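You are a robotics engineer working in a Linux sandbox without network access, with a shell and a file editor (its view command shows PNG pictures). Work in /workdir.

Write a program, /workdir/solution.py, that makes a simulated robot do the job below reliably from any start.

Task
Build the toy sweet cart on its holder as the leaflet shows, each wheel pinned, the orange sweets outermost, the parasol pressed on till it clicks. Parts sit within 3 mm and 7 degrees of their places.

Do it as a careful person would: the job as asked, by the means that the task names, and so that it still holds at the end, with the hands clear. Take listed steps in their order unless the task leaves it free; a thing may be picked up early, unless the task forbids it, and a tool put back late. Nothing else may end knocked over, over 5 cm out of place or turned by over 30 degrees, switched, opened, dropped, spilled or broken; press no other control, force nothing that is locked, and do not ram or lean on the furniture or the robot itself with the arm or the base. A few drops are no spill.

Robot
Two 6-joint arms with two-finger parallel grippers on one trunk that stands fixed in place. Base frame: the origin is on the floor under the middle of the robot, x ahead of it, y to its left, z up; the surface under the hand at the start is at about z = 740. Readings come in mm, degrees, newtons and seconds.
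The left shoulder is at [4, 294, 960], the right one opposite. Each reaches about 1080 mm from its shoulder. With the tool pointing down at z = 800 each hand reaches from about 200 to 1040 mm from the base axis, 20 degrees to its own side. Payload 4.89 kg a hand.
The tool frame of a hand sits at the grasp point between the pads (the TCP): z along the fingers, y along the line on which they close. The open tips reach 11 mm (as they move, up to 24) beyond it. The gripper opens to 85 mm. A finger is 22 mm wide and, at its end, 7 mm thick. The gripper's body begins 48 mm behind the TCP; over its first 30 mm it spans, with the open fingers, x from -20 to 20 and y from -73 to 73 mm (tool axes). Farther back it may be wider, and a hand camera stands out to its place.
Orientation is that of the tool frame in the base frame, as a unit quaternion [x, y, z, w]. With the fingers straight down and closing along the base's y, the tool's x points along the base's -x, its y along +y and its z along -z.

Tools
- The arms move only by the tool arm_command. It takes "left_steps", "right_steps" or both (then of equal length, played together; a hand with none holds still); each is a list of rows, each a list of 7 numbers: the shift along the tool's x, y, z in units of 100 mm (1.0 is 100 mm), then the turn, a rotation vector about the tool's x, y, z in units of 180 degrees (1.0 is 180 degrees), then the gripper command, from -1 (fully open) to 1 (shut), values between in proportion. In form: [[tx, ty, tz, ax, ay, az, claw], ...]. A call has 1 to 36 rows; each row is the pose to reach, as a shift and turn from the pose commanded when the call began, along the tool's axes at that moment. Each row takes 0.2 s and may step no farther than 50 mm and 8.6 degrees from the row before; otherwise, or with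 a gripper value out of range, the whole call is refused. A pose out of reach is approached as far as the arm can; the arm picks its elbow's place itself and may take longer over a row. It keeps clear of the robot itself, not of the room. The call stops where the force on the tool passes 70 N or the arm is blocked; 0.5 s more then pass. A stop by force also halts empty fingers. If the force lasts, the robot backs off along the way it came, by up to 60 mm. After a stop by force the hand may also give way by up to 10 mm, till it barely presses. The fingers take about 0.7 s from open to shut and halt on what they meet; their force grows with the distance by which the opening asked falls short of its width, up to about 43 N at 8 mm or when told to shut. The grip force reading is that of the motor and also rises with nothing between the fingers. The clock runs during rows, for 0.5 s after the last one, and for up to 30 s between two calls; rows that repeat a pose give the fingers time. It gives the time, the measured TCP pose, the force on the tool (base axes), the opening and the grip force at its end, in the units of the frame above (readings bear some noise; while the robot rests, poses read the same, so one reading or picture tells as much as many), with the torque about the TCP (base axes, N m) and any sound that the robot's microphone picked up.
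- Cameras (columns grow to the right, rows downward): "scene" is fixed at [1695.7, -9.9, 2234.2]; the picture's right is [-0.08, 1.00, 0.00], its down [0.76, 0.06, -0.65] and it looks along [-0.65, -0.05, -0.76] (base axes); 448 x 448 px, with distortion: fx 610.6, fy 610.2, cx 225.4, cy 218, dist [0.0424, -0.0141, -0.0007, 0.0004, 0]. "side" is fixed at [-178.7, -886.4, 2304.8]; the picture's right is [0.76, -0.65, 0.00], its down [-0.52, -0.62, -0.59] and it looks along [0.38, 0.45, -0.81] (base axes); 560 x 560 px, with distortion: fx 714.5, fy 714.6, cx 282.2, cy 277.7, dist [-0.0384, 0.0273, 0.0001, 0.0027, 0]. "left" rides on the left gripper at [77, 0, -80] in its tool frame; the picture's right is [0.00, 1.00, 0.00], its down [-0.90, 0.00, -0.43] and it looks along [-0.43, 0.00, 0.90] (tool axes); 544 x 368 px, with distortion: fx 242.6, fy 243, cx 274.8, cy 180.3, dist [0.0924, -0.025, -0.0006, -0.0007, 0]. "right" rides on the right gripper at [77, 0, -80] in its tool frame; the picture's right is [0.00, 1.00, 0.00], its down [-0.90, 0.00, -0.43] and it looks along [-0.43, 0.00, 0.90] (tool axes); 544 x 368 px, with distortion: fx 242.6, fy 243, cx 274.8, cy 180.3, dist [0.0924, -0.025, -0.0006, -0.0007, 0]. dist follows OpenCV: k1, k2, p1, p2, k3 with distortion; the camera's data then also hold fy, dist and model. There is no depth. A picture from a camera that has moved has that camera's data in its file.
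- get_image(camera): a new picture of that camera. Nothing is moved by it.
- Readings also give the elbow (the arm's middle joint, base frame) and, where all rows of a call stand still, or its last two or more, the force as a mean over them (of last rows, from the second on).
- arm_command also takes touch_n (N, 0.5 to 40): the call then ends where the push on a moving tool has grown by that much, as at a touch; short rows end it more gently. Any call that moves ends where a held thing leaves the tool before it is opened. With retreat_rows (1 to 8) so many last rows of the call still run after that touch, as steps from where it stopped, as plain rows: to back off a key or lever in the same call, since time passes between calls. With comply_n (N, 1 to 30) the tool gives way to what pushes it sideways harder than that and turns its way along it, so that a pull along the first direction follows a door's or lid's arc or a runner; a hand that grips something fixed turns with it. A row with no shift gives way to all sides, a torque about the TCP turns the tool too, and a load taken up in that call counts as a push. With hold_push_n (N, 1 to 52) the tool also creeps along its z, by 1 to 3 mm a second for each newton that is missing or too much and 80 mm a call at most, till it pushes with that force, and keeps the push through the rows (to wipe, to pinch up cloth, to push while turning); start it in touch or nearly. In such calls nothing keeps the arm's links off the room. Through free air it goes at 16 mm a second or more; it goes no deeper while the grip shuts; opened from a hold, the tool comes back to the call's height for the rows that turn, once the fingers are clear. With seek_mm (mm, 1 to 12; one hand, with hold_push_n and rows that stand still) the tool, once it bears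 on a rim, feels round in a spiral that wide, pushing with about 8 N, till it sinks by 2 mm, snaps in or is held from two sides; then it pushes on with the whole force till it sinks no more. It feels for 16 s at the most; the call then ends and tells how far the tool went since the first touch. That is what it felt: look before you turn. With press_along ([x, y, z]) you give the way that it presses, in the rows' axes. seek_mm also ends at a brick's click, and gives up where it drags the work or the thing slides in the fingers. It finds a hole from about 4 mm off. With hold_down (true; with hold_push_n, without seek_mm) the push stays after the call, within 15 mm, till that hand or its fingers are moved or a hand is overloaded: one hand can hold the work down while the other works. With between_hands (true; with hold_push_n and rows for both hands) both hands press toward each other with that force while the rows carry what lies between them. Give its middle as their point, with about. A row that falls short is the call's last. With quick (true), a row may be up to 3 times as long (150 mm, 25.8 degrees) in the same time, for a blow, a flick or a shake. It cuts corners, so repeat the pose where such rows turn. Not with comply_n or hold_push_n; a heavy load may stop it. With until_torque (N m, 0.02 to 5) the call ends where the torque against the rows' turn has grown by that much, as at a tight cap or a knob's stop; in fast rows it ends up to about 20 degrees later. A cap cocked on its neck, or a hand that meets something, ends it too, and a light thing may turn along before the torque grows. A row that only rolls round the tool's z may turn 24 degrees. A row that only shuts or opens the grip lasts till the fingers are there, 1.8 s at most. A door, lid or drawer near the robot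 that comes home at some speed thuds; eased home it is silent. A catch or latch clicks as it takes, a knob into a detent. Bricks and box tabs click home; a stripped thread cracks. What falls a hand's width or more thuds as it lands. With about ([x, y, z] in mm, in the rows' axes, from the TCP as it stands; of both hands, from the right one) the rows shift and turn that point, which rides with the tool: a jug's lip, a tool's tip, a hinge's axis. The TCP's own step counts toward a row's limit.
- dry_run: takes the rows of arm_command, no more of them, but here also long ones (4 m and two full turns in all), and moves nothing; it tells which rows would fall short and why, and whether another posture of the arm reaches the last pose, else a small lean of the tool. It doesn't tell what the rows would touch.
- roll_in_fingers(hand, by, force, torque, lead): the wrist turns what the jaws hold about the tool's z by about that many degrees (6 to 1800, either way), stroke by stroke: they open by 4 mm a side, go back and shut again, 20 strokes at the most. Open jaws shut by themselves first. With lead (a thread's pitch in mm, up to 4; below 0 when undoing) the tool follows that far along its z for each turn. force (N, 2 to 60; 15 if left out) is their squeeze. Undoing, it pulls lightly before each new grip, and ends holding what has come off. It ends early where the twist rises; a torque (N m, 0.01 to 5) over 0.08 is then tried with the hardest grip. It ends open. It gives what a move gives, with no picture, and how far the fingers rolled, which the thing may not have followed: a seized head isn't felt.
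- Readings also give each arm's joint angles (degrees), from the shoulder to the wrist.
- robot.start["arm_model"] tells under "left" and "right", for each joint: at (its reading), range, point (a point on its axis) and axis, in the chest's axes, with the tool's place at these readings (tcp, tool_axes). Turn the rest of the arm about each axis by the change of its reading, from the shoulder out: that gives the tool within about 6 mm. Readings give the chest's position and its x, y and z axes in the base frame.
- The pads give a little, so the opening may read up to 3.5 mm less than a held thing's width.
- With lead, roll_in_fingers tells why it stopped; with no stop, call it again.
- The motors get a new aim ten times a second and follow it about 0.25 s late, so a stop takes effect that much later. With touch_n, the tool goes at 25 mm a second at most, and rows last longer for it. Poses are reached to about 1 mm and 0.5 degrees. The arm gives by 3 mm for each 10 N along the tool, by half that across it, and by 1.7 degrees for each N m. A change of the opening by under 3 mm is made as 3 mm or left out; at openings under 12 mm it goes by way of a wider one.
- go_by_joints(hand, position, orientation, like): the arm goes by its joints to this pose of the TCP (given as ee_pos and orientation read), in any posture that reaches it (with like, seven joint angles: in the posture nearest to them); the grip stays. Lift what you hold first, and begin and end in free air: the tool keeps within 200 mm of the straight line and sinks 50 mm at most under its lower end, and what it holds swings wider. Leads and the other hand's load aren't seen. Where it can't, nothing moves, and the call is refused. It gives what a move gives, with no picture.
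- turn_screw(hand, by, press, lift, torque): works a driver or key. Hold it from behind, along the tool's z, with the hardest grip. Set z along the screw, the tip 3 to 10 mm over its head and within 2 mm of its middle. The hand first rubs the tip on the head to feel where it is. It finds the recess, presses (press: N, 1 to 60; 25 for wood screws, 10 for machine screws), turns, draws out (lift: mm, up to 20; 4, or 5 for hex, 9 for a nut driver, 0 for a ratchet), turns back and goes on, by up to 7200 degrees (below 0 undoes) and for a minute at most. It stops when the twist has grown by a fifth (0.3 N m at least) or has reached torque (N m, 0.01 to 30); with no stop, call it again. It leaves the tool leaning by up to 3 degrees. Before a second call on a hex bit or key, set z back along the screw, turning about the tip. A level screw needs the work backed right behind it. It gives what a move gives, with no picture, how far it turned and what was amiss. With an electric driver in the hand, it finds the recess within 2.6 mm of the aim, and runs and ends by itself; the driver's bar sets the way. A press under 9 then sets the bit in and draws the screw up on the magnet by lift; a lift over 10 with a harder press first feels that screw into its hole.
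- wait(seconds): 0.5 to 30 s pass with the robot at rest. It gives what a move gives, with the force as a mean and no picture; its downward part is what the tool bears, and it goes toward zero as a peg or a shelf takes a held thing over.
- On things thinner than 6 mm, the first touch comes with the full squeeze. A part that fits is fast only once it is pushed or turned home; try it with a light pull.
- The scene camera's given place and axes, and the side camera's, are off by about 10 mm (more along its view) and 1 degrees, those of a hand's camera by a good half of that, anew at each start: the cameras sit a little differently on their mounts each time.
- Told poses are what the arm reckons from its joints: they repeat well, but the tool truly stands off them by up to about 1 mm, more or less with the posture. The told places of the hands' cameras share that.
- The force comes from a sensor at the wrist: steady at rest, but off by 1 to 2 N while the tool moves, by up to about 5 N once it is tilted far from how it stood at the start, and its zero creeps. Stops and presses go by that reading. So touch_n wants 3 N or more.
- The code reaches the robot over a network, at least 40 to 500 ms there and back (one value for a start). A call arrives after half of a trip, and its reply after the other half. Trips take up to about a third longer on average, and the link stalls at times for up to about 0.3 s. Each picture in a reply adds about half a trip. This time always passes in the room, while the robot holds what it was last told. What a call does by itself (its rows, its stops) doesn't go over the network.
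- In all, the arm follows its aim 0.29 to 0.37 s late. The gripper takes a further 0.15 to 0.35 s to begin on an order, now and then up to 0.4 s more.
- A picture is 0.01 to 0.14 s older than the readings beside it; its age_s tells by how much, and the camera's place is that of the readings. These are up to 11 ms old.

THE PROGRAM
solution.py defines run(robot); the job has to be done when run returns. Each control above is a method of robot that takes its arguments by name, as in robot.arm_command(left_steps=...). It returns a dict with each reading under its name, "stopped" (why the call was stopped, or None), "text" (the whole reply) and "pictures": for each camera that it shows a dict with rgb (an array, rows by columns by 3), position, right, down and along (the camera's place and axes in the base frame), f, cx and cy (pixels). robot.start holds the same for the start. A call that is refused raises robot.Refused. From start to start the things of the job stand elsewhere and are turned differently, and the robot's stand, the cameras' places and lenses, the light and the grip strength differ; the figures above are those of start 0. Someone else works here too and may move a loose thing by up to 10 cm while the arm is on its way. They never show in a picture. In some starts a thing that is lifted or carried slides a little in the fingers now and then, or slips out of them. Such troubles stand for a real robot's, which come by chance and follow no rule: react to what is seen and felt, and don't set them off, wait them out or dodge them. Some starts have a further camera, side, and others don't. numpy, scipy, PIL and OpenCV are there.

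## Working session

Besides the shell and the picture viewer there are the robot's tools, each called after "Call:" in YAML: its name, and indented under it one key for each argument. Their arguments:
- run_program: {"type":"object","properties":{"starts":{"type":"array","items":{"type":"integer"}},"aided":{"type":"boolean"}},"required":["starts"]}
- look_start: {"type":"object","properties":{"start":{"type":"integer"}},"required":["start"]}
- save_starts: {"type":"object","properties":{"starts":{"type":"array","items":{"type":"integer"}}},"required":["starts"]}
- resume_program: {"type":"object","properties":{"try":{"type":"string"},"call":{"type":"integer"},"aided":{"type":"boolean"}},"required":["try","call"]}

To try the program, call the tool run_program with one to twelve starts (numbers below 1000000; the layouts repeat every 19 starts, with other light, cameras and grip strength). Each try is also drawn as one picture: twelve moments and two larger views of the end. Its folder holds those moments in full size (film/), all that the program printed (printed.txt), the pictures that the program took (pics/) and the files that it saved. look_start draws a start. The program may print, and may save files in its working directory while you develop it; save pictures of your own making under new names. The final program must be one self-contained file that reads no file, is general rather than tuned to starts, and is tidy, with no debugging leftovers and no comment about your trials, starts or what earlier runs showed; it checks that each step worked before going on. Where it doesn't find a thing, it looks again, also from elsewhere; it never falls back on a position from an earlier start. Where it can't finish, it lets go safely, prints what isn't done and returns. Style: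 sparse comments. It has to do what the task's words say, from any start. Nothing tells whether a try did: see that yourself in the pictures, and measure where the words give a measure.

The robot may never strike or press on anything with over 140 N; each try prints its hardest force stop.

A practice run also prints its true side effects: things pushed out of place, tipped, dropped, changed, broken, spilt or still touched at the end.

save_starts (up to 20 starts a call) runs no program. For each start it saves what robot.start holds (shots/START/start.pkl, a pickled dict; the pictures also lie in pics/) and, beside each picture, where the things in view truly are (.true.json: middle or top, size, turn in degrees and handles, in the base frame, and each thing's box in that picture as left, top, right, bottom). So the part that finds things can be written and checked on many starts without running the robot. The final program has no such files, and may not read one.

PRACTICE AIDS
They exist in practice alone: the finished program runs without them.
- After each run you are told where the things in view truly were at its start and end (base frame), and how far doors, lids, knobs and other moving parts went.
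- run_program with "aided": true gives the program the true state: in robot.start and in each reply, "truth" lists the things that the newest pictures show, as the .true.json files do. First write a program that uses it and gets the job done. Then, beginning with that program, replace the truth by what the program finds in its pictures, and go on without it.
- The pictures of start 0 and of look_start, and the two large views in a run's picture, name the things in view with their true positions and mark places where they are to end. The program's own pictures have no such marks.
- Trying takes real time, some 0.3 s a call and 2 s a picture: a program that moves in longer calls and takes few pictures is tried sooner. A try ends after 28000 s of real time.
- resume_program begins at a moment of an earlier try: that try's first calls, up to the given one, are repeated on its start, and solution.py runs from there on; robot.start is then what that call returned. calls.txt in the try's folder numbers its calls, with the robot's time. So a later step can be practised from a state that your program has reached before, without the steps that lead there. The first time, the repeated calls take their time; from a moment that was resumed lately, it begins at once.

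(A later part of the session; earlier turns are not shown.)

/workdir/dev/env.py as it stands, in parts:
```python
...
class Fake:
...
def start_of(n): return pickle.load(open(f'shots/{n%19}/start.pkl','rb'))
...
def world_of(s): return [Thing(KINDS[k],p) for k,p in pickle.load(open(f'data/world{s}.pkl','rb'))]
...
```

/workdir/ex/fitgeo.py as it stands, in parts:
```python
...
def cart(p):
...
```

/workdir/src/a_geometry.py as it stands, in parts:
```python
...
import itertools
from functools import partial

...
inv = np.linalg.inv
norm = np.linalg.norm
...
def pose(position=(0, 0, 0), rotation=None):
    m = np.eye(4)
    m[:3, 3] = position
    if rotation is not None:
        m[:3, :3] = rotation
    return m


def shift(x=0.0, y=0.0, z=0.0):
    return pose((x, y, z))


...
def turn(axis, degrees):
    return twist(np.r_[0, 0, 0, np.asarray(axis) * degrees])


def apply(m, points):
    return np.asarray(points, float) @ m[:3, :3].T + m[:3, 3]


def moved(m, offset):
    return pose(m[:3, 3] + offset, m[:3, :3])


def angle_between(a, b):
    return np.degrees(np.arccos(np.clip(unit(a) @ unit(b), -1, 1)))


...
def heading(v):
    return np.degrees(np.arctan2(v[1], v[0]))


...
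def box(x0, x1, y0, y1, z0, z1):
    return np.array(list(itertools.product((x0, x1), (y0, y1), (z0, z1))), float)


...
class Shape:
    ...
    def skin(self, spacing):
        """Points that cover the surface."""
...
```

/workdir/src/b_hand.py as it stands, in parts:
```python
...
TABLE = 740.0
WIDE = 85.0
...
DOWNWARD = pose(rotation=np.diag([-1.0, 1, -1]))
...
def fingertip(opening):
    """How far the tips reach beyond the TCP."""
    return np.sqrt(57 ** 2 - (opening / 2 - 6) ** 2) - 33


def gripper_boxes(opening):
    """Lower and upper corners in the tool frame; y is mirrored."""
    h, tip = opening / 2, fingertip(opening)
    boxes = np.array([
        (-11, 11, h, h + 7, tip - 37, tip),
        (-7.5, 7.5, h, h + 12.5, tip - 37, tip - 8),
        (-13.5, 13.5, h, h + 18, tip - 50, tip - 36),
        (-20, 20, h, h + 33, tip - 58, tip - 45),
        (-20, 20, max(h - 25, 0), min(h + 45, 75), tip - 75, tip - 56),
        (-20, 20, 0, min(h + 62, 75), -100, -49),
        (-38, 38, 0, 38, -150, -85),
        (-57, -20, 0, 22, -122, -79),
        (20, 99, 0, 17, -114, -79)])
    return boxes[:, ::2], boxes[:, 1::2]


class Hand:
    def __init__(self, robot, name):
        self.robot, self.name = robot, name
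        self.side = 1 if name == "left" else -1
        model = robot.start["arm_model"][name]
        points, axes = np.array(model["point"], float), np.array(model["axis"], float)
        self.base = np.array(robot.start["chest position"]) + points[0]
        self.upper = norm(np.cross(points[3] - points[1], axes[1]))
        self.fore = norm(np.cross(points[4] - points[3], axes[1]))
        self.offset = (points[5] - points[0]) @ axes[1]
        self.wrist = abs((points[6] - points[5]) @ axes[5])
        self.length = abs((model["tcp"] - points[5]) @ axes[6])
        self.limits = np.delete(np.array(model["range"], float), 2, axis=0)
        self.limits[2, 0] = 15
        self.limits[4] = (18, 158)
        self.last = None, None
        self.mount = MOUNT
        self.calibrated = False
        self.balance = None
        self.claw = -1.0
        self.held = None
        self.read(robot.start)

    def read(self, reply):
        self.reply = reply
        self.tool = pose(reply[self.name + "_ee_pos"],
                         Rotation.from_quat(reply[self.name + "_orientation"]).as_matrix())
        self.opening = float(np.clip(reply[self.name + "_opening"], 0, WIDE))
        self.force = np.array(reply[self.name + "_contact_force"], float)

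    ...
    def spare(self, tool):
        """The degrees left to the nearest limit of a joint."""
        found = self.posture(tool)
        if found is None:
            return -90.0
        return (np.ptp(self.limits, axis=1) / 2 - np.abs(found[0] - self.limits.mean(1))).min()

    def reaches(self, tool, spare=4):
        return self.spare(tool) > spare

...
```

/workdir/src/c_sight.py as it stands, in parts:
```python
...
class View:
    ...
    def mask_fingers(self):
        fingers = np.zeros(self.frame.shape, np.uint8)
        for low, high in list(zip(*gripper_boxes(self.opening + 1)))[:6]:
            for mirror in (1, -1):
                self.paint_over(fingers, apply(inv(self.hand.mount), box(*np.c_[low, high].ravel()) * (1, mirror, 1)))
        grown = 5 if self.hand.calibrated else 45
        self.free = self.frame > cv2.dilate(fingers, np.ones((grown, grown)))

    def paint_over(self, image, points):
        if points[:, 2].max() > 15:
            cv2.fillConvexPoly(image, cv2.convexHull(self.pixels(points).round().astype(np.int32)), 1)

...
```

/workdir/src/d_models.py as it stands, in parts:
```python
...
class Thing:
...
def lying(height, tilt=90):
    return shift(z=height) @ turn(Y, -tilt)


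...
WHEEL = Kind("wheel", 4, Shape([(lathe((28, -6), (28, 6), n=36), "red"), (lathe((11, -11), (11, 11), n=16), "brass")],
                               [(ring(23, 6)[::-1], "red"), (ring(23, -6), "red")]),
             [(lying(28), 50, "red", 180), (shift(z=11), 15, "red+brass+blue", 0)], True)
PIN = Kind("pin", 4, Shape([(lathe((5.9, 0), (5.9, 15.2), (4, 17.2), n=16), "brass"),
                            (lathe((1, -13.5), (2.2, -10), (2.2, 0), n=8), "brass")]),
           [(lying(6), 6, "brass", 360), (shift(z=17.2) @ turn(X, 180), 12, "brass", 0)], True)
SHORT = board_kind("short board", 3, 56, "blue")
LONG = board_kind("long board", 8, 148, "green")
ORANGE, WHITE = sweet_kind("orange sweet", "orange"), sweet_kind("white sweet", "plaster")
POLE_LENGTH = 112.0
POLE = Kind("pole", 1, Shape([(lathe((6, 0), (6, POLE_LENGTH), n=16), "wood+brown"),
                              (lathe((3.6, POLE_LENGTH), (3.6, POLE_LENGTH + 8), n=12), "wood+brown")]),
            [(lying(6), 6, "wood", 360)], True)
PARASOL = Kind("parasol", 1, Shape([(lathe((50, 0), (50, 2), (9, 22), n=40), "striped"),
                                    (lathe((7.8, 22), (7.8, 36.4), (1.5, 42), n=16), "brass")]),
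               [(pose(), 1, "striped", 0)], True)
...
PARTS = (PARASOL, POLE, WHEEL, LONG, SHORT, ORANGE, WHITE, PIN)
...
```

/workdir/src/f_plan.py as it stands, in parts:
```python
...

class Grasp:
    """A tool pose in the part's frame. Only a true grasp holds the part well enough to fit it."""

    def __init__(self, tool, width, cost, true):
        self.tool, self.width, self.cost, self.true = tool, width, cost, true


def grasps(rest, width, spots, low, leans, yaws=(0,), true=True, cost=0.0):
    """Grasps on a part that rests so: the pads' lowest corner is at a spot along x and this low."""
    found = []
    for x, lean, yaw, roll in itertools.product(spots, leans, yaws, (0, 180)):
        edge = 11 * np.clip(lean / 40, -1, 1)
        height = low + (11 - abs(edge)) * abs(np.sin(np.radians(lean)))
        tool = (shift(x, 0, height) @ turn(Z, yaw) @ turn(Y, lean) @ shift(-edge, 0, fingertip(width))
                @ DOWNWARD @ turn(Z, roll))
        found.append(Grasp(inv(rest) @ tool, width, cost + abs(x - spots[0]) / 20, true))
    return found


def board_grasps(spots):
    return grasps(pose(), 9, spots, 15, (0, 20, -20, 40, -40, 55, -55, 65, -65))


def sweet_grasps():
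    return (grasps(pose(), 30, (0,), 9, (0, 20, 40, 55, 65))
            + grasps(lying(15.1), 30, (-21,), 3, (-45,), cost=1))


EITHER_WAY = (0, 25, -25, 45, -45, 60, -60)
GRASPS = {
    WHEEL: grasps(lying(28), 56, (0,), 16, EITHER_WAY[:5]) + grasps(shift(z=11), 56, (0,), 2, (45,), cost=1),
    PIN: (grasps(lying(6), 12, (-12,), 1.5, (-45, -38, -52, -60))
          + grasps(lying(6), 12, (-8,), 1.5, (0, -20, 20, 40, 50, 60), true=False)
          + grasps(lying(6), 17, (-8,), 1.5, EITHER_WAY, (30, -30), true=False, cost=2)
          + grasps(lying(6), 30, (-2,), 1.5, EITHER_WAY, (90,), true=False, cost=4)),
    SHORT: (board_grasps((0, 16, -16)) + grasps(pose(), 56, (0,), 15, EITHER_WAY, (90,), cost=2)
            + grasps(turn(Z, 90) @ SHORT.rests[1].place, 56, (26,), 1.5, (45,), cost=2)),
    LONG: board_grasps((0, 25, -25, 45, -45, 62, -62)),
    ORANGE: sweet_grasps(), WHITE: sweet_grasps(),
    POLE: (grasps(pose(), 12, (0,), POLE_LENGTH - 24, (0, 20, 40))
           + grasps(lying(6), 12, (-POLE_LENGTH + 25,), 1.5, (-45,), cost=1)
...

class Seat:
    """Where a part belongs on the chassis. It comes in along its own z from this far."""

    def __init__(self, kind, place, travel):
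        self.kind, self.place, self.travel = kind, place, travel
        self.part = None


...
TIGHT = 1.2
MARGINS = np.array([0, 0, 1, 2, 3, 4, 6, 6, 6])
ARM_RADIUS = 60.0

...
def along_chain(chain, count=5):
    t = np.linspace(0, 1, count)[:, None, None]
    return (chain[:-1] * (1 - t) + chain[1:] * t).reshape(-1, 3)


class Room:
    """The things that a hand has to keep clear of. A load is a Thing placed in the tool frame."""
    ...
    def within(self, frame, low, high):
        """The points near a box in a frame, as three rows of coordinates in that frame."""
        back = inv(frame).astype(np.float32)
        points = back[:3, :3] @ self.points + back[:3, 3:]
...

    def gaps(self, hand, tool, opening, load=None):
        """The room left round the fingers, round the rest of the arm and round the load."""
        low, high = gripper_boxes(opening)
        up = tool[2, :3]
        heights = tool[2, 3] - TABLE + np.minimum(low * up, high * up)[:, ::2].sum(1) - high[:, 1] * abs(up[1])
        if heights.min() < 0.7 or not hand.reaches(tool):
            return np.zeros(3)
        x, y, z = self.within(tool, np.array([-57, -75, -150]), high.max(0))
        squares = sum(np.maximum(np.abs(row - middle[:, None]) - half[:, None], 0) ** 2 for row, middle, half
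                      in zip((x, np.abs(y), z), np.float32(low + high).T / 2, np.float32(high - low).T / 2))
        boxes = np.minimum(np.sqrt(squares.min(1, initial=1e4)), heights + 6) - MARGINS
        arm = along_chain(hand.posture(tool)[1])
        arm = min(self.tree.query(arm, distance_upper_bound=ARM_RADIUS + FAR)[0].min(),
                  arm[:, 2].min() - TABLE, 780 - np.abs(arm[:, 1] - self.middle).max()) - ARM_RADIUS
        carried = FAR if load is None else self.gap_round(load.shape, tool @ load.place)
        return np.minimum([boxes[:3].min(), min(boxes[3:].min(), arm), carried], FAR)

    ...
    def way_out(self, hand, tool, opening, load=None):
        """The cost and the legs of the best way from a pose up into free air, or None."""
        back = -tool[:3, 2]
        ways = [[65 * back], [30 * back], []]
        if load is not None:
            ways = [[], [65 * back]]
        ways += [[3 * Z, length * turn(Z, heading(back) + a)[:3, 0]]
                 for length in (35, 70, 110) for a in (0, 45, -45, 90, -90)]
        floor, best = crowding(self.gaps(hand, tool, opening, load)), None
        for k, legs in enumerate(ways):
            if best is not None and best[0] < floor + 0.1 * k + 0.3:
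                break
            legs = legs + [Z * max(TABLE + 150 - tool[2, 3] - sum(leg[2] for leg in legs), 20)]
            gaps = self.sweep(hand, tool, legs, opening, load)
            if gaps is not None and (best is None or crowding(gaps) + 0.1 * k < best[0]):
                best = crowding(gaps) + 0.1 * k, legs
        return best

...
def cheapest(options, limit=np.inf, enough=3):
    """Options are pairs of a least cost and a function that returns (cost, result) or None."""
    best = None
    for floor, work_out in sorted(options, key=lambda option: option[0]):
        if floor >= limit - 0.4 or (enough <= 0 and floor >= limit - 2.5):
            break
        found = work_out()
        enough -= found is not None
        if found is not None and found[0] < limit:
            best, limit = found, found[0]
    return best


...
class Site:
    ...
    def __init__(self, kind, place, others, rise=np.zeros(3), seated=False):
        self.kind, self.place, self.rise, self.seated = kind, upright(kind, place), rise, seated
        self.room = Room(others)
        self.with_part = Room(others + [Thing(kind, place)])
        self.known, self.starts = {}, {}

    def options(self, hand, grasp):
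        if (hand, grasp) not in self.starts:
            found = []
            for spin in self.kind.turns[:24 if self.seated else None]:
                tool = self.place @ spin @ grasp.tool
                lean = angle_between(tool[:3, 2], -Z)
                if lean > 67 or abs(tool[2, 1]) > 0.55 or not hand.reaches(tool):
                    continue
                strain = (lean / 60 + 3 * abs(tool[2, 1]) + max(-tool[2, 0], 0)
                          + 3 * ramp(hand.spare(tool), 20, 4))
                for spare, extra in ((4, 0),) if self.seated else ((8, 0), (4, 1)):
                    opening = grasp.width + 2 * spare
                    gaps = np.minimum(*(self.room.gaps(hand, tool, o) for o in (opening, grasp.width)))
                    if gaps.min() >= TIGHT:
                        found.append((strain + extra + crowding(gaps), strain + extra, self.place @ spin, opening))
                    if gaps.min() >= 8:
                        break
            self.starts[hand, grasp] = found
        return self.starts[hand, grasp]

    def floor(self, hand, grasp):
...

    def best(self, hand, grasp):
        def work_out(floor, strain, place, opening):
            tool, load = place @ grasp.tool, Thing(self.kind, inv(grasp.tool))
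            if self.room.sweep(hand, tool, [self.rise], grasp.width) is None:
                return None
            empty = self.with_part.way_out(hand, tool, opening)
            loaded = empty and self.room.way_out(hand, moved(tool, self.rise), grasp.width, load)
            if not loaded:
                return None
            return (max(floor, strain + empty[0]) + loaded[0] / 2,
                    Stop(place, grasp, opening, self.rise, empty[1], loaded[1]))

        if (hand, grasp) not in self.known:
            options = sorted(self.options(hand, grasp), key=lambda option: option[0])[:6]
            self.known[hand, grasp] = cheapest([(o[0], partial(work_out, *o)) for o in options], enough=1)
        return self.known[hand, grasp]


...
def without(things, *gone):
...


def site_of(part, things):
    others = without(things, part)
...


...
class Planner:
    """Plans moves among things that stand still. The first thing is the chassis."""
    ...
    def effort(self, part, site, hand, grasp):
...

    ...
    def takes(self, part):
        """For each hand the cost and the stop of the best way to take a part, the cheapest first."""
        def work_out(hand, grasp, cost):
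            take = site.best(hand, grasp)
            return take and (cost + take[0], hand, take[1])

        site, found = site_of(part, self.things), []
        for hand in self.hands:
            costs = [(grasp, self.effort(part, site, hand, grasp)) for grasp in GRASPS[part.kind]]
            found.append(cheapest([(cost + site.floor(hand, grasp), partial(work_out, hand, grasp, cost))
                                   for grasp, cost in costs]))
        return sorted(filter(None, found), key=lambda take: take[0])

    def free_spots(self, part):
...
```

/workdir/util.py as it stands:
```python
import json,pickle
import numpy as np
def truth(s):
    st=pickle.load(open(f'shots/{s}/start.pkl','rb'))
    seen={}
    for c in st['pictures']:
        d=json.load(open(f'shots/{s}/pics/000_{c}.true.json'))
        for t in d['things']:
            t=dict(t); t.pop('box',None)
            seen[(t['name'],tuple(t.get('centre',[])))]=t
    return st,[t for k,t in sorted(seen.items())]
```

View /workdir/v/a.png

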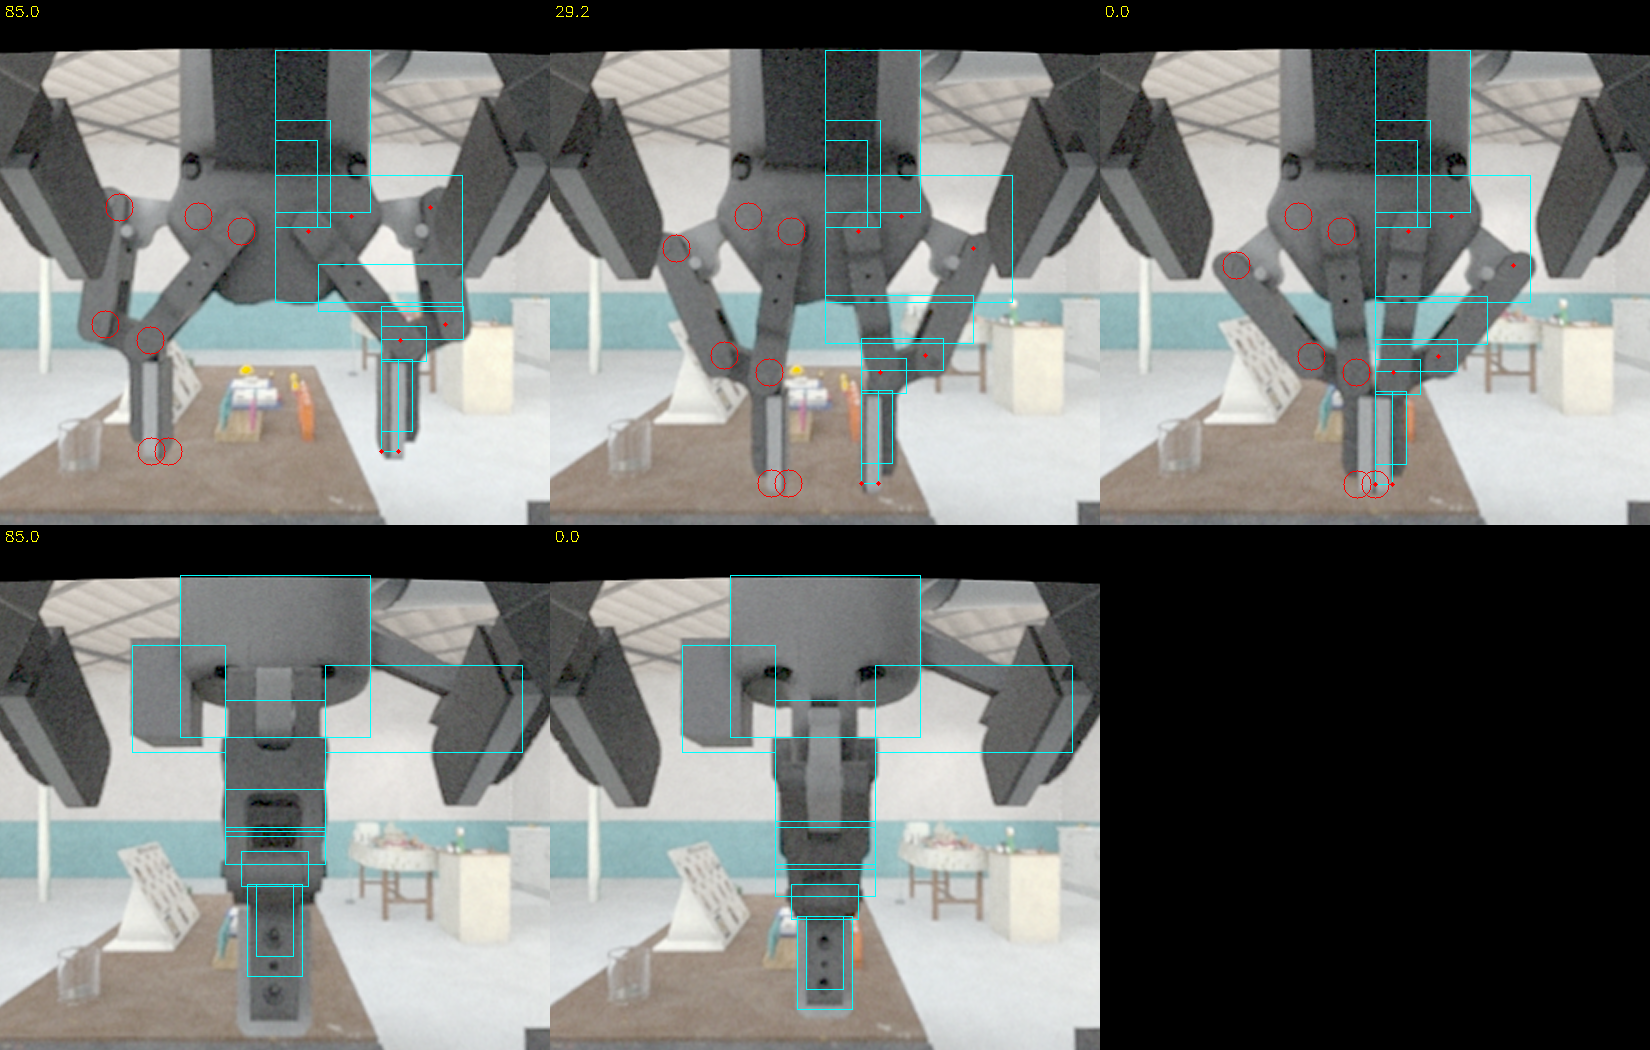

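```bash
cd /workdir; python3 - <<'E'
s=open('src/b_hand.py').read()
a=s.index('def gripper_boxes('); b=s.index('class Hand:')
s=s[:a]+'''class Gripper:
    """The links at one opening, as rounded bars in the tool frame; y is mirrored."""

    def __init__(self, opening):
        h, tip = opening / 2, fingertip(opening)
        drive = 0.58 - np.arcsin((h - 5.7) / 57.5)
        knuckle = 30.6 + 31.7 * np.cos(drive), -83.5 + 31.7 * np.sin(drive)
        # x from and to, y and z of both ends, half width, rounding, margin
        links = np.array([
            (-11, 11, h + 3.5, tip, h + 3.5, tip - 37, 3.5, 0, 0),
            (-7.5, 7.5, h + 9, tip - 8, h + 9, tip - 38, 3.5, 0, 0),
            (-13.5, 13.5, h + 7.5, tip - 44.5, h + 25.5, tip - 51, 0, 6.5, 0),
            (-13.5, 13.5, h + 25.5, tip - 51, *knuckle, 0, 6.5, 1),
            (-19.5, 19.5, h + 7.5, tip - 44.5, 13.2, -77.5, 0, 6.5, 1),
            (-8, 8, *knuckle, 30.6, -83.5, 0, 8, 1),
            (-20, 20, 0, -57, 0, -100, 14, 8, 1),
            (-20, 20, 14, -57, 32, -83, 0, 9, 1),
            (-38, 38, 0, -96, 0, -150, 38, 0, 1),
            (-57, -20, 0, -81, 0, -124, 22, 0, 3),
            (20, 99, 0, -79, 0, -125, 17, 0, 4)], np.float32)
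        self.x, self.half_x = links[:, :2].mean(1)[:, None], np.ptp(links[:, :2], axis=1)[:, None] / 2
        self.middle, span = (links[:, 2:4] + links[:, 4:6]) / 2, links[:, 4:6] - links[:, 2:4]
        self.half_length = norm(span, axis=1)[:, None] / 2
        self.along = span / self.half_length / 2
        self.across = self.along[:, ::-1] * np.float32((1, -1))
        self.half_width, self.rounding, self.margin = links[:, 6:7], links[:, 7:8], links[:, 8]
        self.corners = np.stack([
            np.c_[self.x + a * self.half_x, self.middle + b * self.along * (self.half_length + self.rounding)
                  + c * self.across * (self.half_width + self.rounding)] for a, b, c in box(-1, 1, -1, 1, -1, 1)], 1)

    def distances(self, points):
        """From each link to the nearest of some points, given as three rows."""
        flat = np.stack([np.abs(points[1]), points[2]])
        along, across = (np.maximum(np.abs(axis @ flat - (axis * self.middle).sum(1)[:, None]) - half, 0)
                         for axis, half in ((self.along, self.half_length), (self.across, self.half_width)))
        beside = np.maximum(np.sqrt(along ** 2 + across ** 2) - self.rounding, 0)
        squares = beside ** 2 + np.maximum(np.abs(points[0] - self.x) - self.half_x, 0) ** 2
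        return np.sqrt(squares.min(1, initial=1e4))


gripper = cache(Gripper)


'''+s[b:]
open('src/b_hand.py','w').write(s)
s=open('src/a_geometry.py').read()
s=s.replace("import partial","import cache, partial")
open('src/a_geometry.py','w').write(s)
s=open('src/c_sight.py').read()
s=s.replace('''        for low, high in list(zip(*gripper_boxes(self.opening + 1)))[:6]:
            for mirror in (1, -1):
                self.paint_over(fingers, apply(inv(self.hand.mount), box(*np.c_[low, high].ravel()) * (1, mirror, 1)))
''','''        for corners, mirror in itertools.product(Gripper(self.opening + 1).corners[:8], (1, -1)):
            self.paint_over(fingers, apply(inv(self.hand.mount), corners * (1, mirror, 1)))
''')
open('src/c_sight.py','w').write(s)
s=open('src/f_plan.py').read()
a=s.index("        low, high = gripper_boxes(opening)"); b=s.index("        arm = along_chain(hand.posture")
s=s[:a]+'''        links, up = gripper(round(opening)), tool[2, :3]
        heights = tool[2, 3] - TABLE + (links.corners @ (up[0], -abs(up[1]), up[2])).min(1)
        if heights.min() < 0.7 or not hand.reaches(tool):
            return np.zeros(3)
        near = self.within(tool, np.array([-57, -75, -150]), np.array([99, 75, 24]))
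        links = np.minimum(links.distances(near), heights + 6) - links.margin
'''+s[b:]
s=s.replace("[boxes[:3].min(), min(boxes[3:].min(), arm), carried]","[links[:3].min(), min(links[3:].min(), arm), carried]").replace("MARGINS = np.array([0, 0, 1, 2, 3, 4, 6, 6, 6])\n","")
s=s.replace('''          + grasps(lying(6), 17, (-8,), 1.5, EITHER_WAY, (30, -30), true=False, cost=2)
          + grasps(lying(6), 30, (-2,), 1.5, EITHER_WAY, (90,), true=False, cost=4)),''','''          + grasps(lying(6), 15, (-8,), 1.5, EITHER_WAY, (15, -15), true=False, cost=1)
          + grasps(lying(6), 17, (-8,), 1.5, EITHER_WAY, (30, -30), true=False, cost=2)
          + grasps(lying(6), 20, (-8,), 1.5, EITHER_WAY, (45, -45), true=False, cost=4)
          + grasps(lying(6), 30, (-2,), 1.5, EITHER_WAY, (75, 90, 105), true=False, cost=5)),''')
s=s.replace("EITHER_WAY = (0, 25, -25, 45, -45, 60, -60)","EITHER_WAY = (0, 25, -25, 45, -45, 55, -55, 63, -63)")
open('src/f_plan.py','w').write(s)
E
cat > /tmp/b.py <<'E'
exec(open('/workdir/dev/env.py').read())
for s,xy in ((0,(82,-23)),(1,(-83,-24)),(3,(28,90)),(4,(-49,-83)),(6,(53,73)),(6,(-89,-35)),(8,(96,25)),(10,(81,-52)),(13,(1,96)),(14,(73,9)),(15,(159,35)),(18,(50,83)),(18,(100,40))):
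    r=Fake(start_of(s)); hands=[Hand(r,k) for k in('left','right')]; W=world_of(s); cart=W[0]
    p=min(W[1:],key=lambda t:norm((t.centre-cart.place[:3,3])[:2]-xy))
    line=[]
    for name,TT in (('all',W),('bare',[t for t in W if t.kind not in PARTS or t is p]),('cart',[cart,p])):
        tk=Planner(hands,TT).takes(p)
        site=site_of(p,TT); n=sum(len(site.options(h,g)) for h in hands for g in GRASPS[p.kind])
        line.append('%s n=%d %s'%(name,n,[(round(c,1),h.name[0],int(angle_between(st.tool[:3,2],-Z)),int(heading(-st.tool[:3,2])),st.grasp.width) for c,h,st in tk]))
    print(s,p.kind.name,xy,*line,sep=' | ')
E
export OMP_NUM_THREADS=1 OPENBLAS_NUM_THREADS=1; python3 /tmp/b.py | sed 's/np.float64//g'
```

```text
0 | short board | (82, -23) | all n=0 [] | bare n=0 [] | cart n=8 []
1 | pin | (-83, -24) | all n=4 [((7.5), 'l', 55, -146, 17)] | bare n=26 [((5.7), 'l', 63, -131, 15), ((6.5), 'r', 55, 168, 30)] | cart n=26 [((5.7), 'l', 63, -131, 15), ((6.5), 'r', 55, 168, 30)]
3 | pin | (28, 90) | all n=20 [((6.7), 'l', 25, 140, 17), ((8.6), 'r', 25, 140, 17)] | bare n=32 [((5.3), 'l', 45, 125, 20), ((8.6), 'r', 25, 140, 17)] | cart n=45 [((5.3), 'l', 45, 125, 20), ((8.6), 'r', 25, 140, 17)]
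4 | pin | (-49, -83) | all n=44 [((5.8), 'l', 54, -163, 17), ((6.3), 'r', 48, -120, 30)] | bare n=56 [((5.8), 'l', 54, -163, 17), ((6.3), 'r', 48, -120, 30)] | cart n=94 [((5.8), 'l', 54, -163, 17), ((6.1), 'r', 54, -118, 30)]
6 | pin | (53, 73) | all n=6 [((7.8), 'l', 45, 64, 30)] | bare n=12 [((7.7), 'l', 55, 64, 30)] | cart n=28 [((6.5), 'l', 55, 64, 30), ((10.9), 'r', 63, 124, 15)]
6 | pin | (-89, -35) | all n=1 [((15.9), 'r', 62, 145, 30)] | bare n=57 [((4.5), 'l', 55, -139, 17), ((5.4), 'r', 55, -139, 17)] | cart n=57 [((4.5), 'l', 55, -139, 17), ((5.4), 'r', 55, -139, 17)]
8 | white sweet | (96, 25) | all n=9 [((6.7), 'l', 65, 58, 30)] | bare n=9 [((4.5), 'l', 65, 58, 30)] | cart n=9 [((4.5), 'l', 65, 58, 30)]
10 | pin | (81, -52) | all n=0 [] | bare n=2 [((5.2), 'r', 62, -66, 17)] | cart n=2 [((5.2), 'r', 62, -66, 17)]
13 | pin | (1, 96) | all n=51 [((5.4), 'l', 20, 145, 12), ((5.7), 'r', 20, 145, 12)] | bare n=59 [((5.4), 'l', 20, 145, 12), ((5.7), 'r', 20, 145, 12)] | cart n=70 [((5.4), 'l', 20, 145, 12), ((5.7), 'r', 63, 115, 17)]
14 | pin | (73, 9) | all n=0 [] | bare n=0 [] | cart n=0 []
15 | short board | (159, 35) | all n=0 [] | bare n=0 [] | cart n=0 []
18 | pin | (50, 83) | all n=2 [((8.0), 'l', 62, 64, 15)] | bare n=12 [((4.2), 'l', 62, 49, 17), ((12.3), 'r', 54, 124, 20)] | cart n=18 [((3.7), 'l', 62, 64, 15), ((11.2), 'r', 62, 124, 20)]
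18 | pin | (100, 40) | all n=9 [((6.1), 'l', 54, 52, 30)] | bare n=11 [((6.1), 'l', 54, 52, 30)] | cart n=15 [((6.1), 'l', 54, 52, 30)]
```

```bash
cd /workdir; cat > /tmp/a.py <<'E'
exec(open('/workdir/dev/env.py').read())
for s,xy,only in ((14,(73,9),1),(14,(73,9),0),(10,(81,-52),0),(6,(-89,-35),0)):
    r=Fake(start_of(s)); hands=[Hand(r,k) for k in('left','right')]; W=world_of(s); cart=W[0]
    p=min(W[1:],key=lambda t:norm((t.centre-cart.place[:3,3])[:2]-xy))
    TT=[cart] if only else without(W,p); R=Room(TT); out=[]
    for h in hands:
        for g in GRASPS[p.kind]:
            T=p.place@g.tool; L=gripper(g.width+8); up=T[2,:3]
            hh=(T[2,3]-TABLE+(L.corners@(up[0],-abs(up[1]),up[2])).min(1)).min()
            d=L.distances(R.within(T,np.array([-57,-75,-150]),np.array([99,75,24])))
            who=min(TT,key=lambda t:L.distances(apply(inv(T)@t.place,t.kind.skin).T).min()) if d.min()>0 or hh>.5 else None
            if hh>.5: out.append((d.min(),h.name[0],int(h.spare(T)),int(angle_between(T[:3,2],-Z)),int(heading(-T[:3,2])),g.width,d.round().astype(int).clip(0,30).tolist(),who.kind.name,R.gaps(h,T,g.width+8).round()))
    print(s,xy,only)
    for o in sorted(out,key=lambda o:-(np.array(o[6])**.3).prod()-sum(np.array(o[6])>0))[:8]: print('  ',*o[1:])
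E
export OMP_NUM_THREADS=1 OPENBLAS_NUM_THREADS=1; python3 /tmp/a.py | sed 's/np.float64//g'
```

```text
14 (73, 9) 1
   l -90 63 1 17 [11, 19, 17, 17, 11, 24, 12, 12, 23, 30, 6] chassis [0. 0. 0.]
   r -90 63 1 17 [11, 19, 17, 17, 11, 24, 12, 12, 23, 30, 6] chassis [0. 0. 0.]
   l 3 63 16 15 [7, 13, 17, 16, 8, 27, 10, 10, 19, 30, 2] chassis [0. 0. 0.]
   r -90 63 16 15 [7, 13, 17, 16, 8, 27, 10, 10, 19, 30, 2] chassis [0. 0. 0.]
   l -90 63 -13 20 [6, 14, 16, 13, 8, 21, 9, 9, 17, 30, 1] chassis [0. 0. 0.]
   r -90 63 -13 20 [6, 14, 16, 13, 8, 21, 9, 9, 17, 30, 1] chassis [0. 0. 0.]
   l 32 60 31 12 [3, 8, 6, 6, 2, 21, 2, 2, 18, 30, 1] chassis [ 3. -3. 32.]
   r -90 60 31 12 [3, 8, 6, 6, 2, 21, 2, 2, 18, 30, 1] chassis [0. 0. 0.]
14 (73, 9) 0
   l 32 60 31 12 [3, 8, 6, 6, 2, 20, 2, 2, 0, 3, 1] leaflet [  3. -48.  32.]
   r -90 60 31 12 [3, 8, 6, 6, 2, 20, 2, 2, 0, 3, 1] leaflet [0. 0. 0.]
   l 27 63 46 15 [1, 3, 0, 0, 1, 9, 4, 5, 1, 1, 11] chassis [  0. -14.  32.]
   l 3 63 16 15 [7, 13, 17, 16, 8, 25, 10, 10, 0, 0, 2] leaflet [0. 0. 0.]
   l -90 63 1 17 [11, 19, 17, 17, 11, 24, 12, 12, 0, 0, 6] leaflet [0. 0. 0.]
   l -90 63 -13 20 [6, 14, 16, 13, 8, 21, 9, 9, 0, 0, 1] leaflet [0. 0. 0.]
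   r -90 63 46 15 [1, 3, 0, 0, 1, 9, 4, 5, 1, 1, 11] chassis [0. 0. 0.]
   r -90 63 16 15 [7, 13, 17, 16, 8, 25, 10, 10, 0, 0, 2] leaflet [0. 0. 0.]
10 (81, -52) 0
   l -90 59 -36 12 [27, 30, 28, 28, 25, 30, 30, 30, 21, 23, 30] leaflet [0. 0. 0.]
   r -90 59 -36 12 [27, 30, 28, 28, 25, 30, 30, 30, 21, 23, 30] leaflet [0. 0. 0.]
   l -90 51 -36 12 [26, 28, 22, 22, 20, 30, 30, 30, 30, 30, 30] chassis [0. 0. 0.]
   r -90 51 -36 12 [26, 28, 22, 22, 20, 30, 30, 30, 30, 30, 30] chassis [0. 0. 0.]
   l -90 62 -51 15 [24, 25, 17, 17, 19, 30, 30, 30, 30, 30, 30] chassis [0. 0. 0.]
   r -90 62 -51 15 [24, 25, 17, 17, 19, 30, 30, 30, 30, 30, 30] chassis [0. 0. 0.]
   l -90 44 -36 12 [24, 25, 16, 16, 14, 29, 26, 24, 30, 30, 30] chassis [0. 0. 0.]
   r -90 44 -36 12 [24, 25, 16, 16, 14, 29, 26, 24, 30, 30, 30] chassis [0. 0. 0.]
6 (-89, -35) 0
   l -4 63 145 30 [19, 17, 4, 4, 10, 15, 19, 19, 30, 30, 30] wheel [0. 0. 0.]
   r 5 63 145 30 [19, 17, 4, 4, 10, 15, 19, 19, 30, 30, 30] wheel [ 4.  3. 32.]
   l 24 45 -154 20 [18, 20, 15, 19, 1, 23, 1, 1, 18, 2, 30] wheel [ 8. -1. 32.]
   r -2 45 -154 20 [18, 20, 15, 19, 1, 23, 1, 1, 18, 2, 30] wheel [0. 0. 0.]
   l 23 45 -139 17 [15, 15, 8, 8, 2, 22, 1, 1, 19, 4, 30] wheel [ 8.  0. 32.]
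   r 8 45 -139 17 [15, 15, 8, 8, 2, 22, 1, 1, 19, 4, 30] wheel [ 8.  0. 32.]
   l 23 45 -139 17 [15, 15, 8, 8, 2, 22, 1, 1, 19, 30, 3] wheel [ 8. -1. 32.]
   r 27 45 -139 17 [15, 15, 8, 8, 2, 22, 1, 1, 19, 30, 3] wheel [ 8. -1. 32.]
```

```bash
cd /workdir; python3 - <<'E'
s=open('src/f_plan.py').read()
a=s.index('class Grasp:'); b=s.index('class Seat:')
s=s[:a]+'''class Grasp:
    """A tool pose in the part's frame. Only a true grasp holds the part well enough to fit it.

    A skew grasp spans more than the part's width, and turns the part as the fingers shut.
    """

    def __init__(self, tool, width, cost, true, span=None, settled=None):
        self.tool, self.width, self.cost, self.true = tool, width, cost, true
        self.span = width if span is None else span
        self.load = inv(tool if settled is None else settled)


def over(x, low, lean, yaw, width):
    """The tool over a spot along x, with the pads' lowest corner this low."""
    edge = 11 * np.clip(lean / 40, -1, 1)
    height = low + (11 - abs(edge)) * abs(np.sin(np.radians(lean)))
    return shift(x, 0, height) @ turn(Z, yaw) @ turn(Y, lean) @ shift(-edge, 0, fingertip(width)) @ DOWNWARD


def grasps(rest, width, spots, low, leans, yaw=0, true=True, cost=0.0):
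    return [Grasp(inv(rest) @ over(x, low, lean, yaw, width) @ turn(Z, roll), width, cost + abs(x - spots[0]) / 20, true)
            for x, lean, roll in itertools.product(spots, leans, (0, 180))]


@cache
def makeshift_grasps(kind):
    """A wide spread of grasps that just serve to draw a part out of a tight place."""
    spots, lows, bank, faces = {
        PIN: ((-13, -4), (1.2, 1.6), 12, [(0, 12, 48, 1), (0, 12, 48, 1), (90, 30, 20, 4)]),
        SHORT: ((-21, 21), (3, 22), 0, [(0, 9, 50, 1), (0, 9, 50, 1), (90, 56, 15, 3)]),
        LONG: ((-67, 67), (3, 22), 0, [(0, 9, 35, 1)]),
        ORANGE: ((0, 0), (2, 11), 20, [(0, 30, 8, 1)]), WHITE: ((0, 0), (2, 11), 20, [(0, 30, 8, 1)]),
    }.get(kind, (0, 0, 0, []))
    rest, random, found = kind.rests[0].place, np.random.default_rng(0), []
    for face, width, most, cost in faces * ((150 if kind in (ORANGE, WHITE) else 1800) // max(len(faces), 1)):
        x = random.uniform(*spots) if face == 0 else kind.rests[0].middle[0] / 3
        skew, roll = random.uniform(-most, most), random.uniform(-bank, bank) * random.integers(2)
        lean = 66 * random.uniform() ** 0.6 * random.choice((-1, 1))
        settled = over(0, random.uniform(*lows), lean, face, width) @ turn(Z, roll + 180 * (lean > 30 or random.uniform() < (lean > -30) / 2))
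        settled = moved(settled, (x, 0, (width / 2 + 13) * abs(settled[2, 1])))
        tool = shift(x) @ turn(Z, skew) @ shift(-x) @ settled
        between = apply(inv(tool) @ rest, kind.shape.skin(1.5))
        between = between[(np.abs(between[:, 0]) < 12) & (between[:, 2] < fingertip(width) + 1), 1]
        if len(between) > 30:
            tool, span = tool @ shift(y=(between.min() + between.max()) / 2), max(np.ptp(between), width)
            found.append(Grasp(inv(rest) @ tool, width, cost + abs(skew) / 15 + abs(roll) / 6, False, span,
                               inv(rest) @ settled))
    return found


def board_grasps(spots):
    return grasps(pose(), 9, spots, 15, (0, 20, -20, 40, -40, 55, -55))


def sweet_grasps():
    return (grasps(pose(), 30, (0,), 9, (0, 20, 40, 55, 65))
            + grasps(lying(15.1), 30, (-21,), 3, (-45,), cost=1))


EITHER_WAY = (0, 25, -25, 45, -45, 60, -60)
GRASPS = {
    WHEEL: grasps(lying(28), 56, (0,), 16, EITHER_WAY[:5]) + grasps(shift(z=11), 56, (0,), 2, (45,), cost=1),
    PIN: (grasps(lying(6), 12, (-12,), 1.5, (-45, -38, -52))
          + grasps(lying(6), 12, (-8,), 1.5, EITHER_WAY, true=False)),
    SHORT: (board_grasps((0, 16, -16)) + grasps(pose(), 56, (0,), 15, EITHER_WAY, 90, cost=2)
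            + grasps(turn(Z, 90) @ SHORT.rests[1].place, 56, (26,), 1.5, (45,), cost=2)),
    LONG: board_grasps((0, 25, -25, 45, -45, 62, -62)),
    ORANGE: sweet_grasps(), WHITE: sweet_grasps(),
    POLE: (grasps(pose(), 12, (0,), POLE_LENGTH - 24, (0, 20, 40))
           + grasps(lying(6), 12, (-POLE_LENGTH + 25,), 1.5, (-45,), cost=1)
           + grasps(lying(6), 12, (-POLE_LENGTH / 2,), 1.5, EITHER_WAY, true=False)),
    PARASOL: grasps(pose(), 15, (0,), 26, (0, 15))}


'''+s[b:]
s=s.replace('''            for spin in self.kind.turns[:24 if self.seated else None]:
                tool = self.place @ spin @ grasp.tool
                lean = angle_between(tool[:3, 2], -Z)
                if lean > 67 or abs(tool[2, 1]) > 0.55 or not hand.reaches(tool):
                    continue
''','''            tools = self.places @ grasp.tool
            for k in np.flatnonzero((tools[:, 2, 2] < -0.39) & (np.abs(tools[:, 2, 1]) < 0.55)):
                tool, lean = tools[k], np.degrees(np.arccos(min(-tools[k, 2, 2], 1)))
                if not hand.reaches(tool):
                    continue
''')
s=s.replace("opening = grasp.width + 2 * spare","opening = min(grasp.span + 2 * spare, WIDE)").replace("strain + extra, self.place @ spin, opening))","strain + extra, self.places[k], opening))")
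s=s.replace('''        self.known, self.starts = {}, {}
''','''        self.places = self.place @ np.array(kind.turns[:24 if seated else None])
        self.known, self.starts = {}, {}
''')
s=s.replace("place @ grasp.tool, Thing(self.kind, inv(grasp.tool))","place @ grasp.tool, Thing(self.kind, grasp.load)")
s=s.replace('''        site, found = site_of(part, self.things), []
        for hand in self.hands:
            costs = [(grasp, self.effort(part, site, hand, grasp)) for grasp in GRASPS[part.kind]]
            found.append(cheapest([(cost + site.floor(hand, grasp), partial(work_out, hand, grasp, cost))
                                   for grasp, cost in costs]))
        return sorted(filter(None, found), key=lambda take: take[0])
''','''        def best(hand, choice):
            costs = [(grasp, self.effort(part, site, hand, grasp)) for grasp in choice]
            return cheapest([(cost + site.floor(hand, grasp), partial(work_out, hand, grasp, cost)) for grasp, cost in costs])

        site = site_of(part, self.things)
        found = [best(hand, GRASPS[part.kind]) for hand in self.hands]
        if not any(take and take[0] < 6 for take in found):
            found += [best(hand, makeshift_grasps(part.kind)) for hand in self.hands]
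        return sorted(filter(None, found), key=lambda take: take[0])
''')
s=s.replace("for a in (0, 45, -45, 90, -90)]","for a in (0, 25, -25, 50, -50, 90, -90)]").replace("0.1 * k","0.07 * k")
open('src/f_plan.py','w').write(s)
s=open('src/b_hand.py').read()
s=s.replace("self.limits[2, 0] = 15","self.limits[2, 0] = 8")
open('src/b_hand.py','w').write(s)
E
export OMP_NUM_THREADS=1 OPENBLAS_NUM_THREADS=1; time python3 /tmp/b.py | sed 's/np.float64//g'
```

```text
0 | short board | (82, -23) | all n=0 [((8.3), 'r', 51, -41, 9)] | bare n=0 [((8.0), 'r', 51, -41, 9)] | cart n=8 [((7.1), 'r', 51, -41, 9)]
1 | pin | (-83, -24) | all n=0 [] | bare n=0 [((12.6), 'r', 52, 162, 30), ((14.8), 'l', 49, 166, 30)] | cart n=0 [((12.6), 'r', 52, 162, 30), ((14.8), 'l', 49, 166, 30)]
3 | pin | (28, 90) | all n=0 [((6.1), 'l', 29, 128, 12), ((7.6), 'r', 25, 142, 12)] | bare n=0 [((3.8), 'l', 28, 143, 12), ((4.4), 'r', 28, 143, 12)] | cart n=0 [((3.8), 'l', 36, 147, 12), ((4.4), 'r', 36, 147, 12)]
4 | pin | (-49, -83) | all n=0 [((7.3), 'r', 8, 173, 30), ((7.9), 'l', 8, 173, 30)] | bare n=0 [((7.3), 'r', 8, 173, 30), ((7.9), 'l', 8, 173, 30)] | cart n=0 [((7.0), 'r', 54, -100, 30), ((7.9), 'l', 8, 173, 30)]
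6 | pin | (53, 73) | all n=0 [((10.0), 'l', 35, 76, 30), ((10.5), 'r', 33, 75, 30)] | bare n=0 [((9.2), 'l', 54, 52, 30), ((10.5), 'r', 33, 75, 30)] | cart n=0 [((8.0), 'l', 46, 65, 30), ((10.5), 'r', 33, 75, 30)]
6 | pin | (-89, -35) | all n=0 [] | bare n=0 [((6.1), 'r', 54, 162, 30), ((7.3), 'l', 48, -152, 12)] | cart n=0 [((6.1), 'r', 54, 162, 30), ((7.3), 'l', 48, -152, 12)]
8 | white sweet | (96, 25) | all n=9 [((4.8), 'l', 49, 48, 30), ((6.7), 'l', 65, 58, 30)] | bare n=9 [((4.5), 'l', 65, 58, 30)] | cart n=9 [((4.5), 'l', 65, 58, 30)]
10 | pin | (81, -52) | all n=0 [((11.3), 'r', 42, -53, 12)] | bare n=0 [((11.3), 'r', 42, -53, 12)] | cart n=0 [((11.3), 'r', 42, -53, 12)]
13 | pin | (1, 96) | all n=8 [((3.3), 'l', 22, 139, 12), ((4.0), 'r', 22, 139, 12), ((6.6), 'l', 25, 145, 12), ((6.8), 'r', 25, 145, 12)] | bare n=8 [((3.3), 'l', 22, 139, 12), ((4.0), 'r', 22, 139, 12), ((6.6), 'l', 25, 145, 12), ((6.8), 'r', 25, 145, 12)] | cart n=8 [((3.3), 'l', 22, 139, 12), ((4.0), 'r', 22, 139, 12), ((6.6), 'l', 25, 145, 12), ((6.8), 'r', 25, 145, 12)]
14 | pin | (73, 9) | all n=0 [] | bare n=0 [] | cart n=0 []
15 | short board | (159, 35) | all n=4 [((2.8), 'l', 20, 79, 9), ((3.3), 'r', 13, -142, 9)] | bare n=4 [((2.8), 'l', 20, 79, 9), ((3.3), 'r', 13, -142, 9)] | cart n=4 [((2.8), 'l', 20, 79, 9), ((3.3), 'r', 13, -142, 9)]
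18 | pin | (50, 83) | all n=0 [] | bare n=0 [((13.5), 'l', 41, 144, 30), ((14.1), 'r', 41, 144, 30)] | cart n=0 [((13.5), 'l', 41, 144, 30), ((14.1), 'r', 41, 144, 30)]
18 | pin | (100, 40) | all n=0 [((7.2), 'l', 45, 48, 30)] | bare n=0 [((7.2), 'l', 45, 48, 30)] | cart n=0 [((7.2), 'l', 45, 48, 30)]
real	5m36.153s
user	5m35.682s
sys	0m0.246s
```

```bash
cd /workdir; python3 - <<'E'
s=open('src/f_plan.py').read()
s=s.replace("turn(Z, roll + 180 * (lean > 30 or random.uniform() < (lean > -30) / 2))","turn(Z, roll + 180 * (lean < random.uniform(-40, 40)))")
s=s.replace('''            for k in np.flatnonzero((tools[:, 2, 2] < -0.39) & (np.abs(tools[:, 2, 1]) < 0.55)):
''','''            tips = tools[:, 2, 3] + tools[:, 2, 2] * fingertip(grasp.width) - np.abs(tools[:, 2, :2]) @ (11, grasp.width / 2 + 9)
            for k in np.flatnonzero((tools[:, 2, 2] < -0.39) & (np.abs(tools[:, 2, 1]) < 0.55) & (tips > TABLE)):
''')
s=s.replace('''                for spare, extra in ((4, 0),) if self.seated else ((8, 0), (4, 1)):
                    opening = min(grasp.span + 2 * spare, WIDE)
                    gaps = np.minimum(*(self.room.gaps(hand, tool, o) for o in (opening, grasp.width)))
                    if gaps.min() >= TIGHT:
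''','''                shut = self.room.gaps(hand, tool, grasp.width)
                for spare, extra in () if shut.min() < TIGHT else ((4, 0),) if self.seated else ((8, 0), (3.5, 1)):
                    opening = min(grasp.span + 2 * spare, WIDE)
                    gaps = np.minimum(self.room.gaps(hand, tool, opening), shut)
                    if gaps.min() >= TIGHT:
''')
s=s.replace("for floor, work_out in sorted(options, key=lambda option: option[0]):","for floor, work_out in sorted(options, key=lambda option: option[0])[:30]:")
s=s.replace("options = sorted(self.options(hand, grasp), key=lambda option: option[0])[:6]","options = sorted(self.options(hand, grasp), key=lambda option: option[0])[:5]")
open('src/f_plan.py','w').write(s)
E
sed -i "s/for name,TT in ((.all.,W),.*/for name,TT in (('all',W),('bare',[t for t in W if t.kind not in PARTS or t is p])):/" /tmp/b.py
export OMP_NUM_THREADS=1 OPENBLAS_NUM_THREADS=1; time python3 /tmp/b.py | sed 's/np.float64//g'
```

```text
0 | short board | (82, -23) | all n=0 [((4.8), 'r', 55, -43, 9)] | bare n=0 [((4.5), 'r', 55, -43, 9)]
1 | pin | (-83, -24) | all n=0 [((6.3), 'l', 55, -149, 12), ((10.1), 'r', 56, -152, 12)] | bare n=0 [((5.7), 'l', 57, -159, 12), ((6.3), 'r', 55, 172, 30)]
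3 | pin | (28, 90) | all n=0 [((3.6), 'l', 32, 143, 12), ((4.2), 'r', 32, 143, 12)] | bare n=0 [((3.4), 'l', 34, 143, 12), ((3.9), 'r', 41, 148, 12)]
4 | pin | (-49, -83) | all n=0 [((5.0), 'l', 54, -167, 12), ((6.4), 'r', 49, -111, 30)] | bare n=0 [((4.4), 'l', 57, -173, 12), ((4.8), 'r', 57, -53, 12)]
6 | pin | (53, 73) | all n=0 [((7.3), 'l', 44, 60, 30), ((10.7), 'r', 24, 76, 30)] | bare n=0 [((7.2), 'l', 63, 43, 30), ((10.5), 'r', 24, 76, 30)]
6 | pin | (-89, -35) | all n=0 [((14.6), 'r', 61, 143, 30), ((16.5), 'l', 43, -138, 12)] | bare n=0 [((4.5), 'l', 48, -138, 12), ((4.7), 'r', 53, -134, 12)]
8 | white sweet | (96, 25) | all n=9 [((5.0), 'l', 65, 58, 30)] | bare n=9 [((4.9), 'l', 65, 58, 30)]
10 | pin | (81, -52) | all n=0 [((4.6), 'r', 49, -58, 12)] | bare n=0 [((4.6), 'r', 49, -58, 12), ((26.9), 'l', 63, -120, 30)]
13 | pin | (1, 96) | all n=8 [((2.9), 'l', 12, 139, 12), ((3.6), 'r', 12, 139, 12), ((6.6), 'l', 25, 145, 12), ((6.8), 'r', 25, 145, 12)] | bare n=8 [((2.9), 'l', 12, 139, 12), ((3.6), 'r', 12, 139, 12), ((6.6), 'l', 25, 145, 12), ((6.8), 'r', 25, 145, 12)]
14 | pin | (73, 9) | all n=0 [] | bare n=0 []
15 | short board | (159, 35) | all n=4 [((2.8), 'l', 26, 77, 9), ((4.6), 'r', 8, -135, 9)] | bare n=4 [((2.8), 'l', 26, 77, 9), ((4.6), 'r', 8, -135, 9)]
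18 | pin | (50, 83) | all n=0 [((4.1), 'l', 61, 59, 12), ((19.1), 'r', 35, 143, 30)] | bare n=0 [((4.1), 'l', 61, 59, 12), ((7.9), 'r', 58, 120, 12)]
18 | pin | (100, 40) | all n=0 [((6.1), 'l', 50, 50, 30)] | bare n=0 [((5.7), 'l', 58, 58, 30)]
real	1m33.931s
user	1m33.446s
sys	0m0.248s
```

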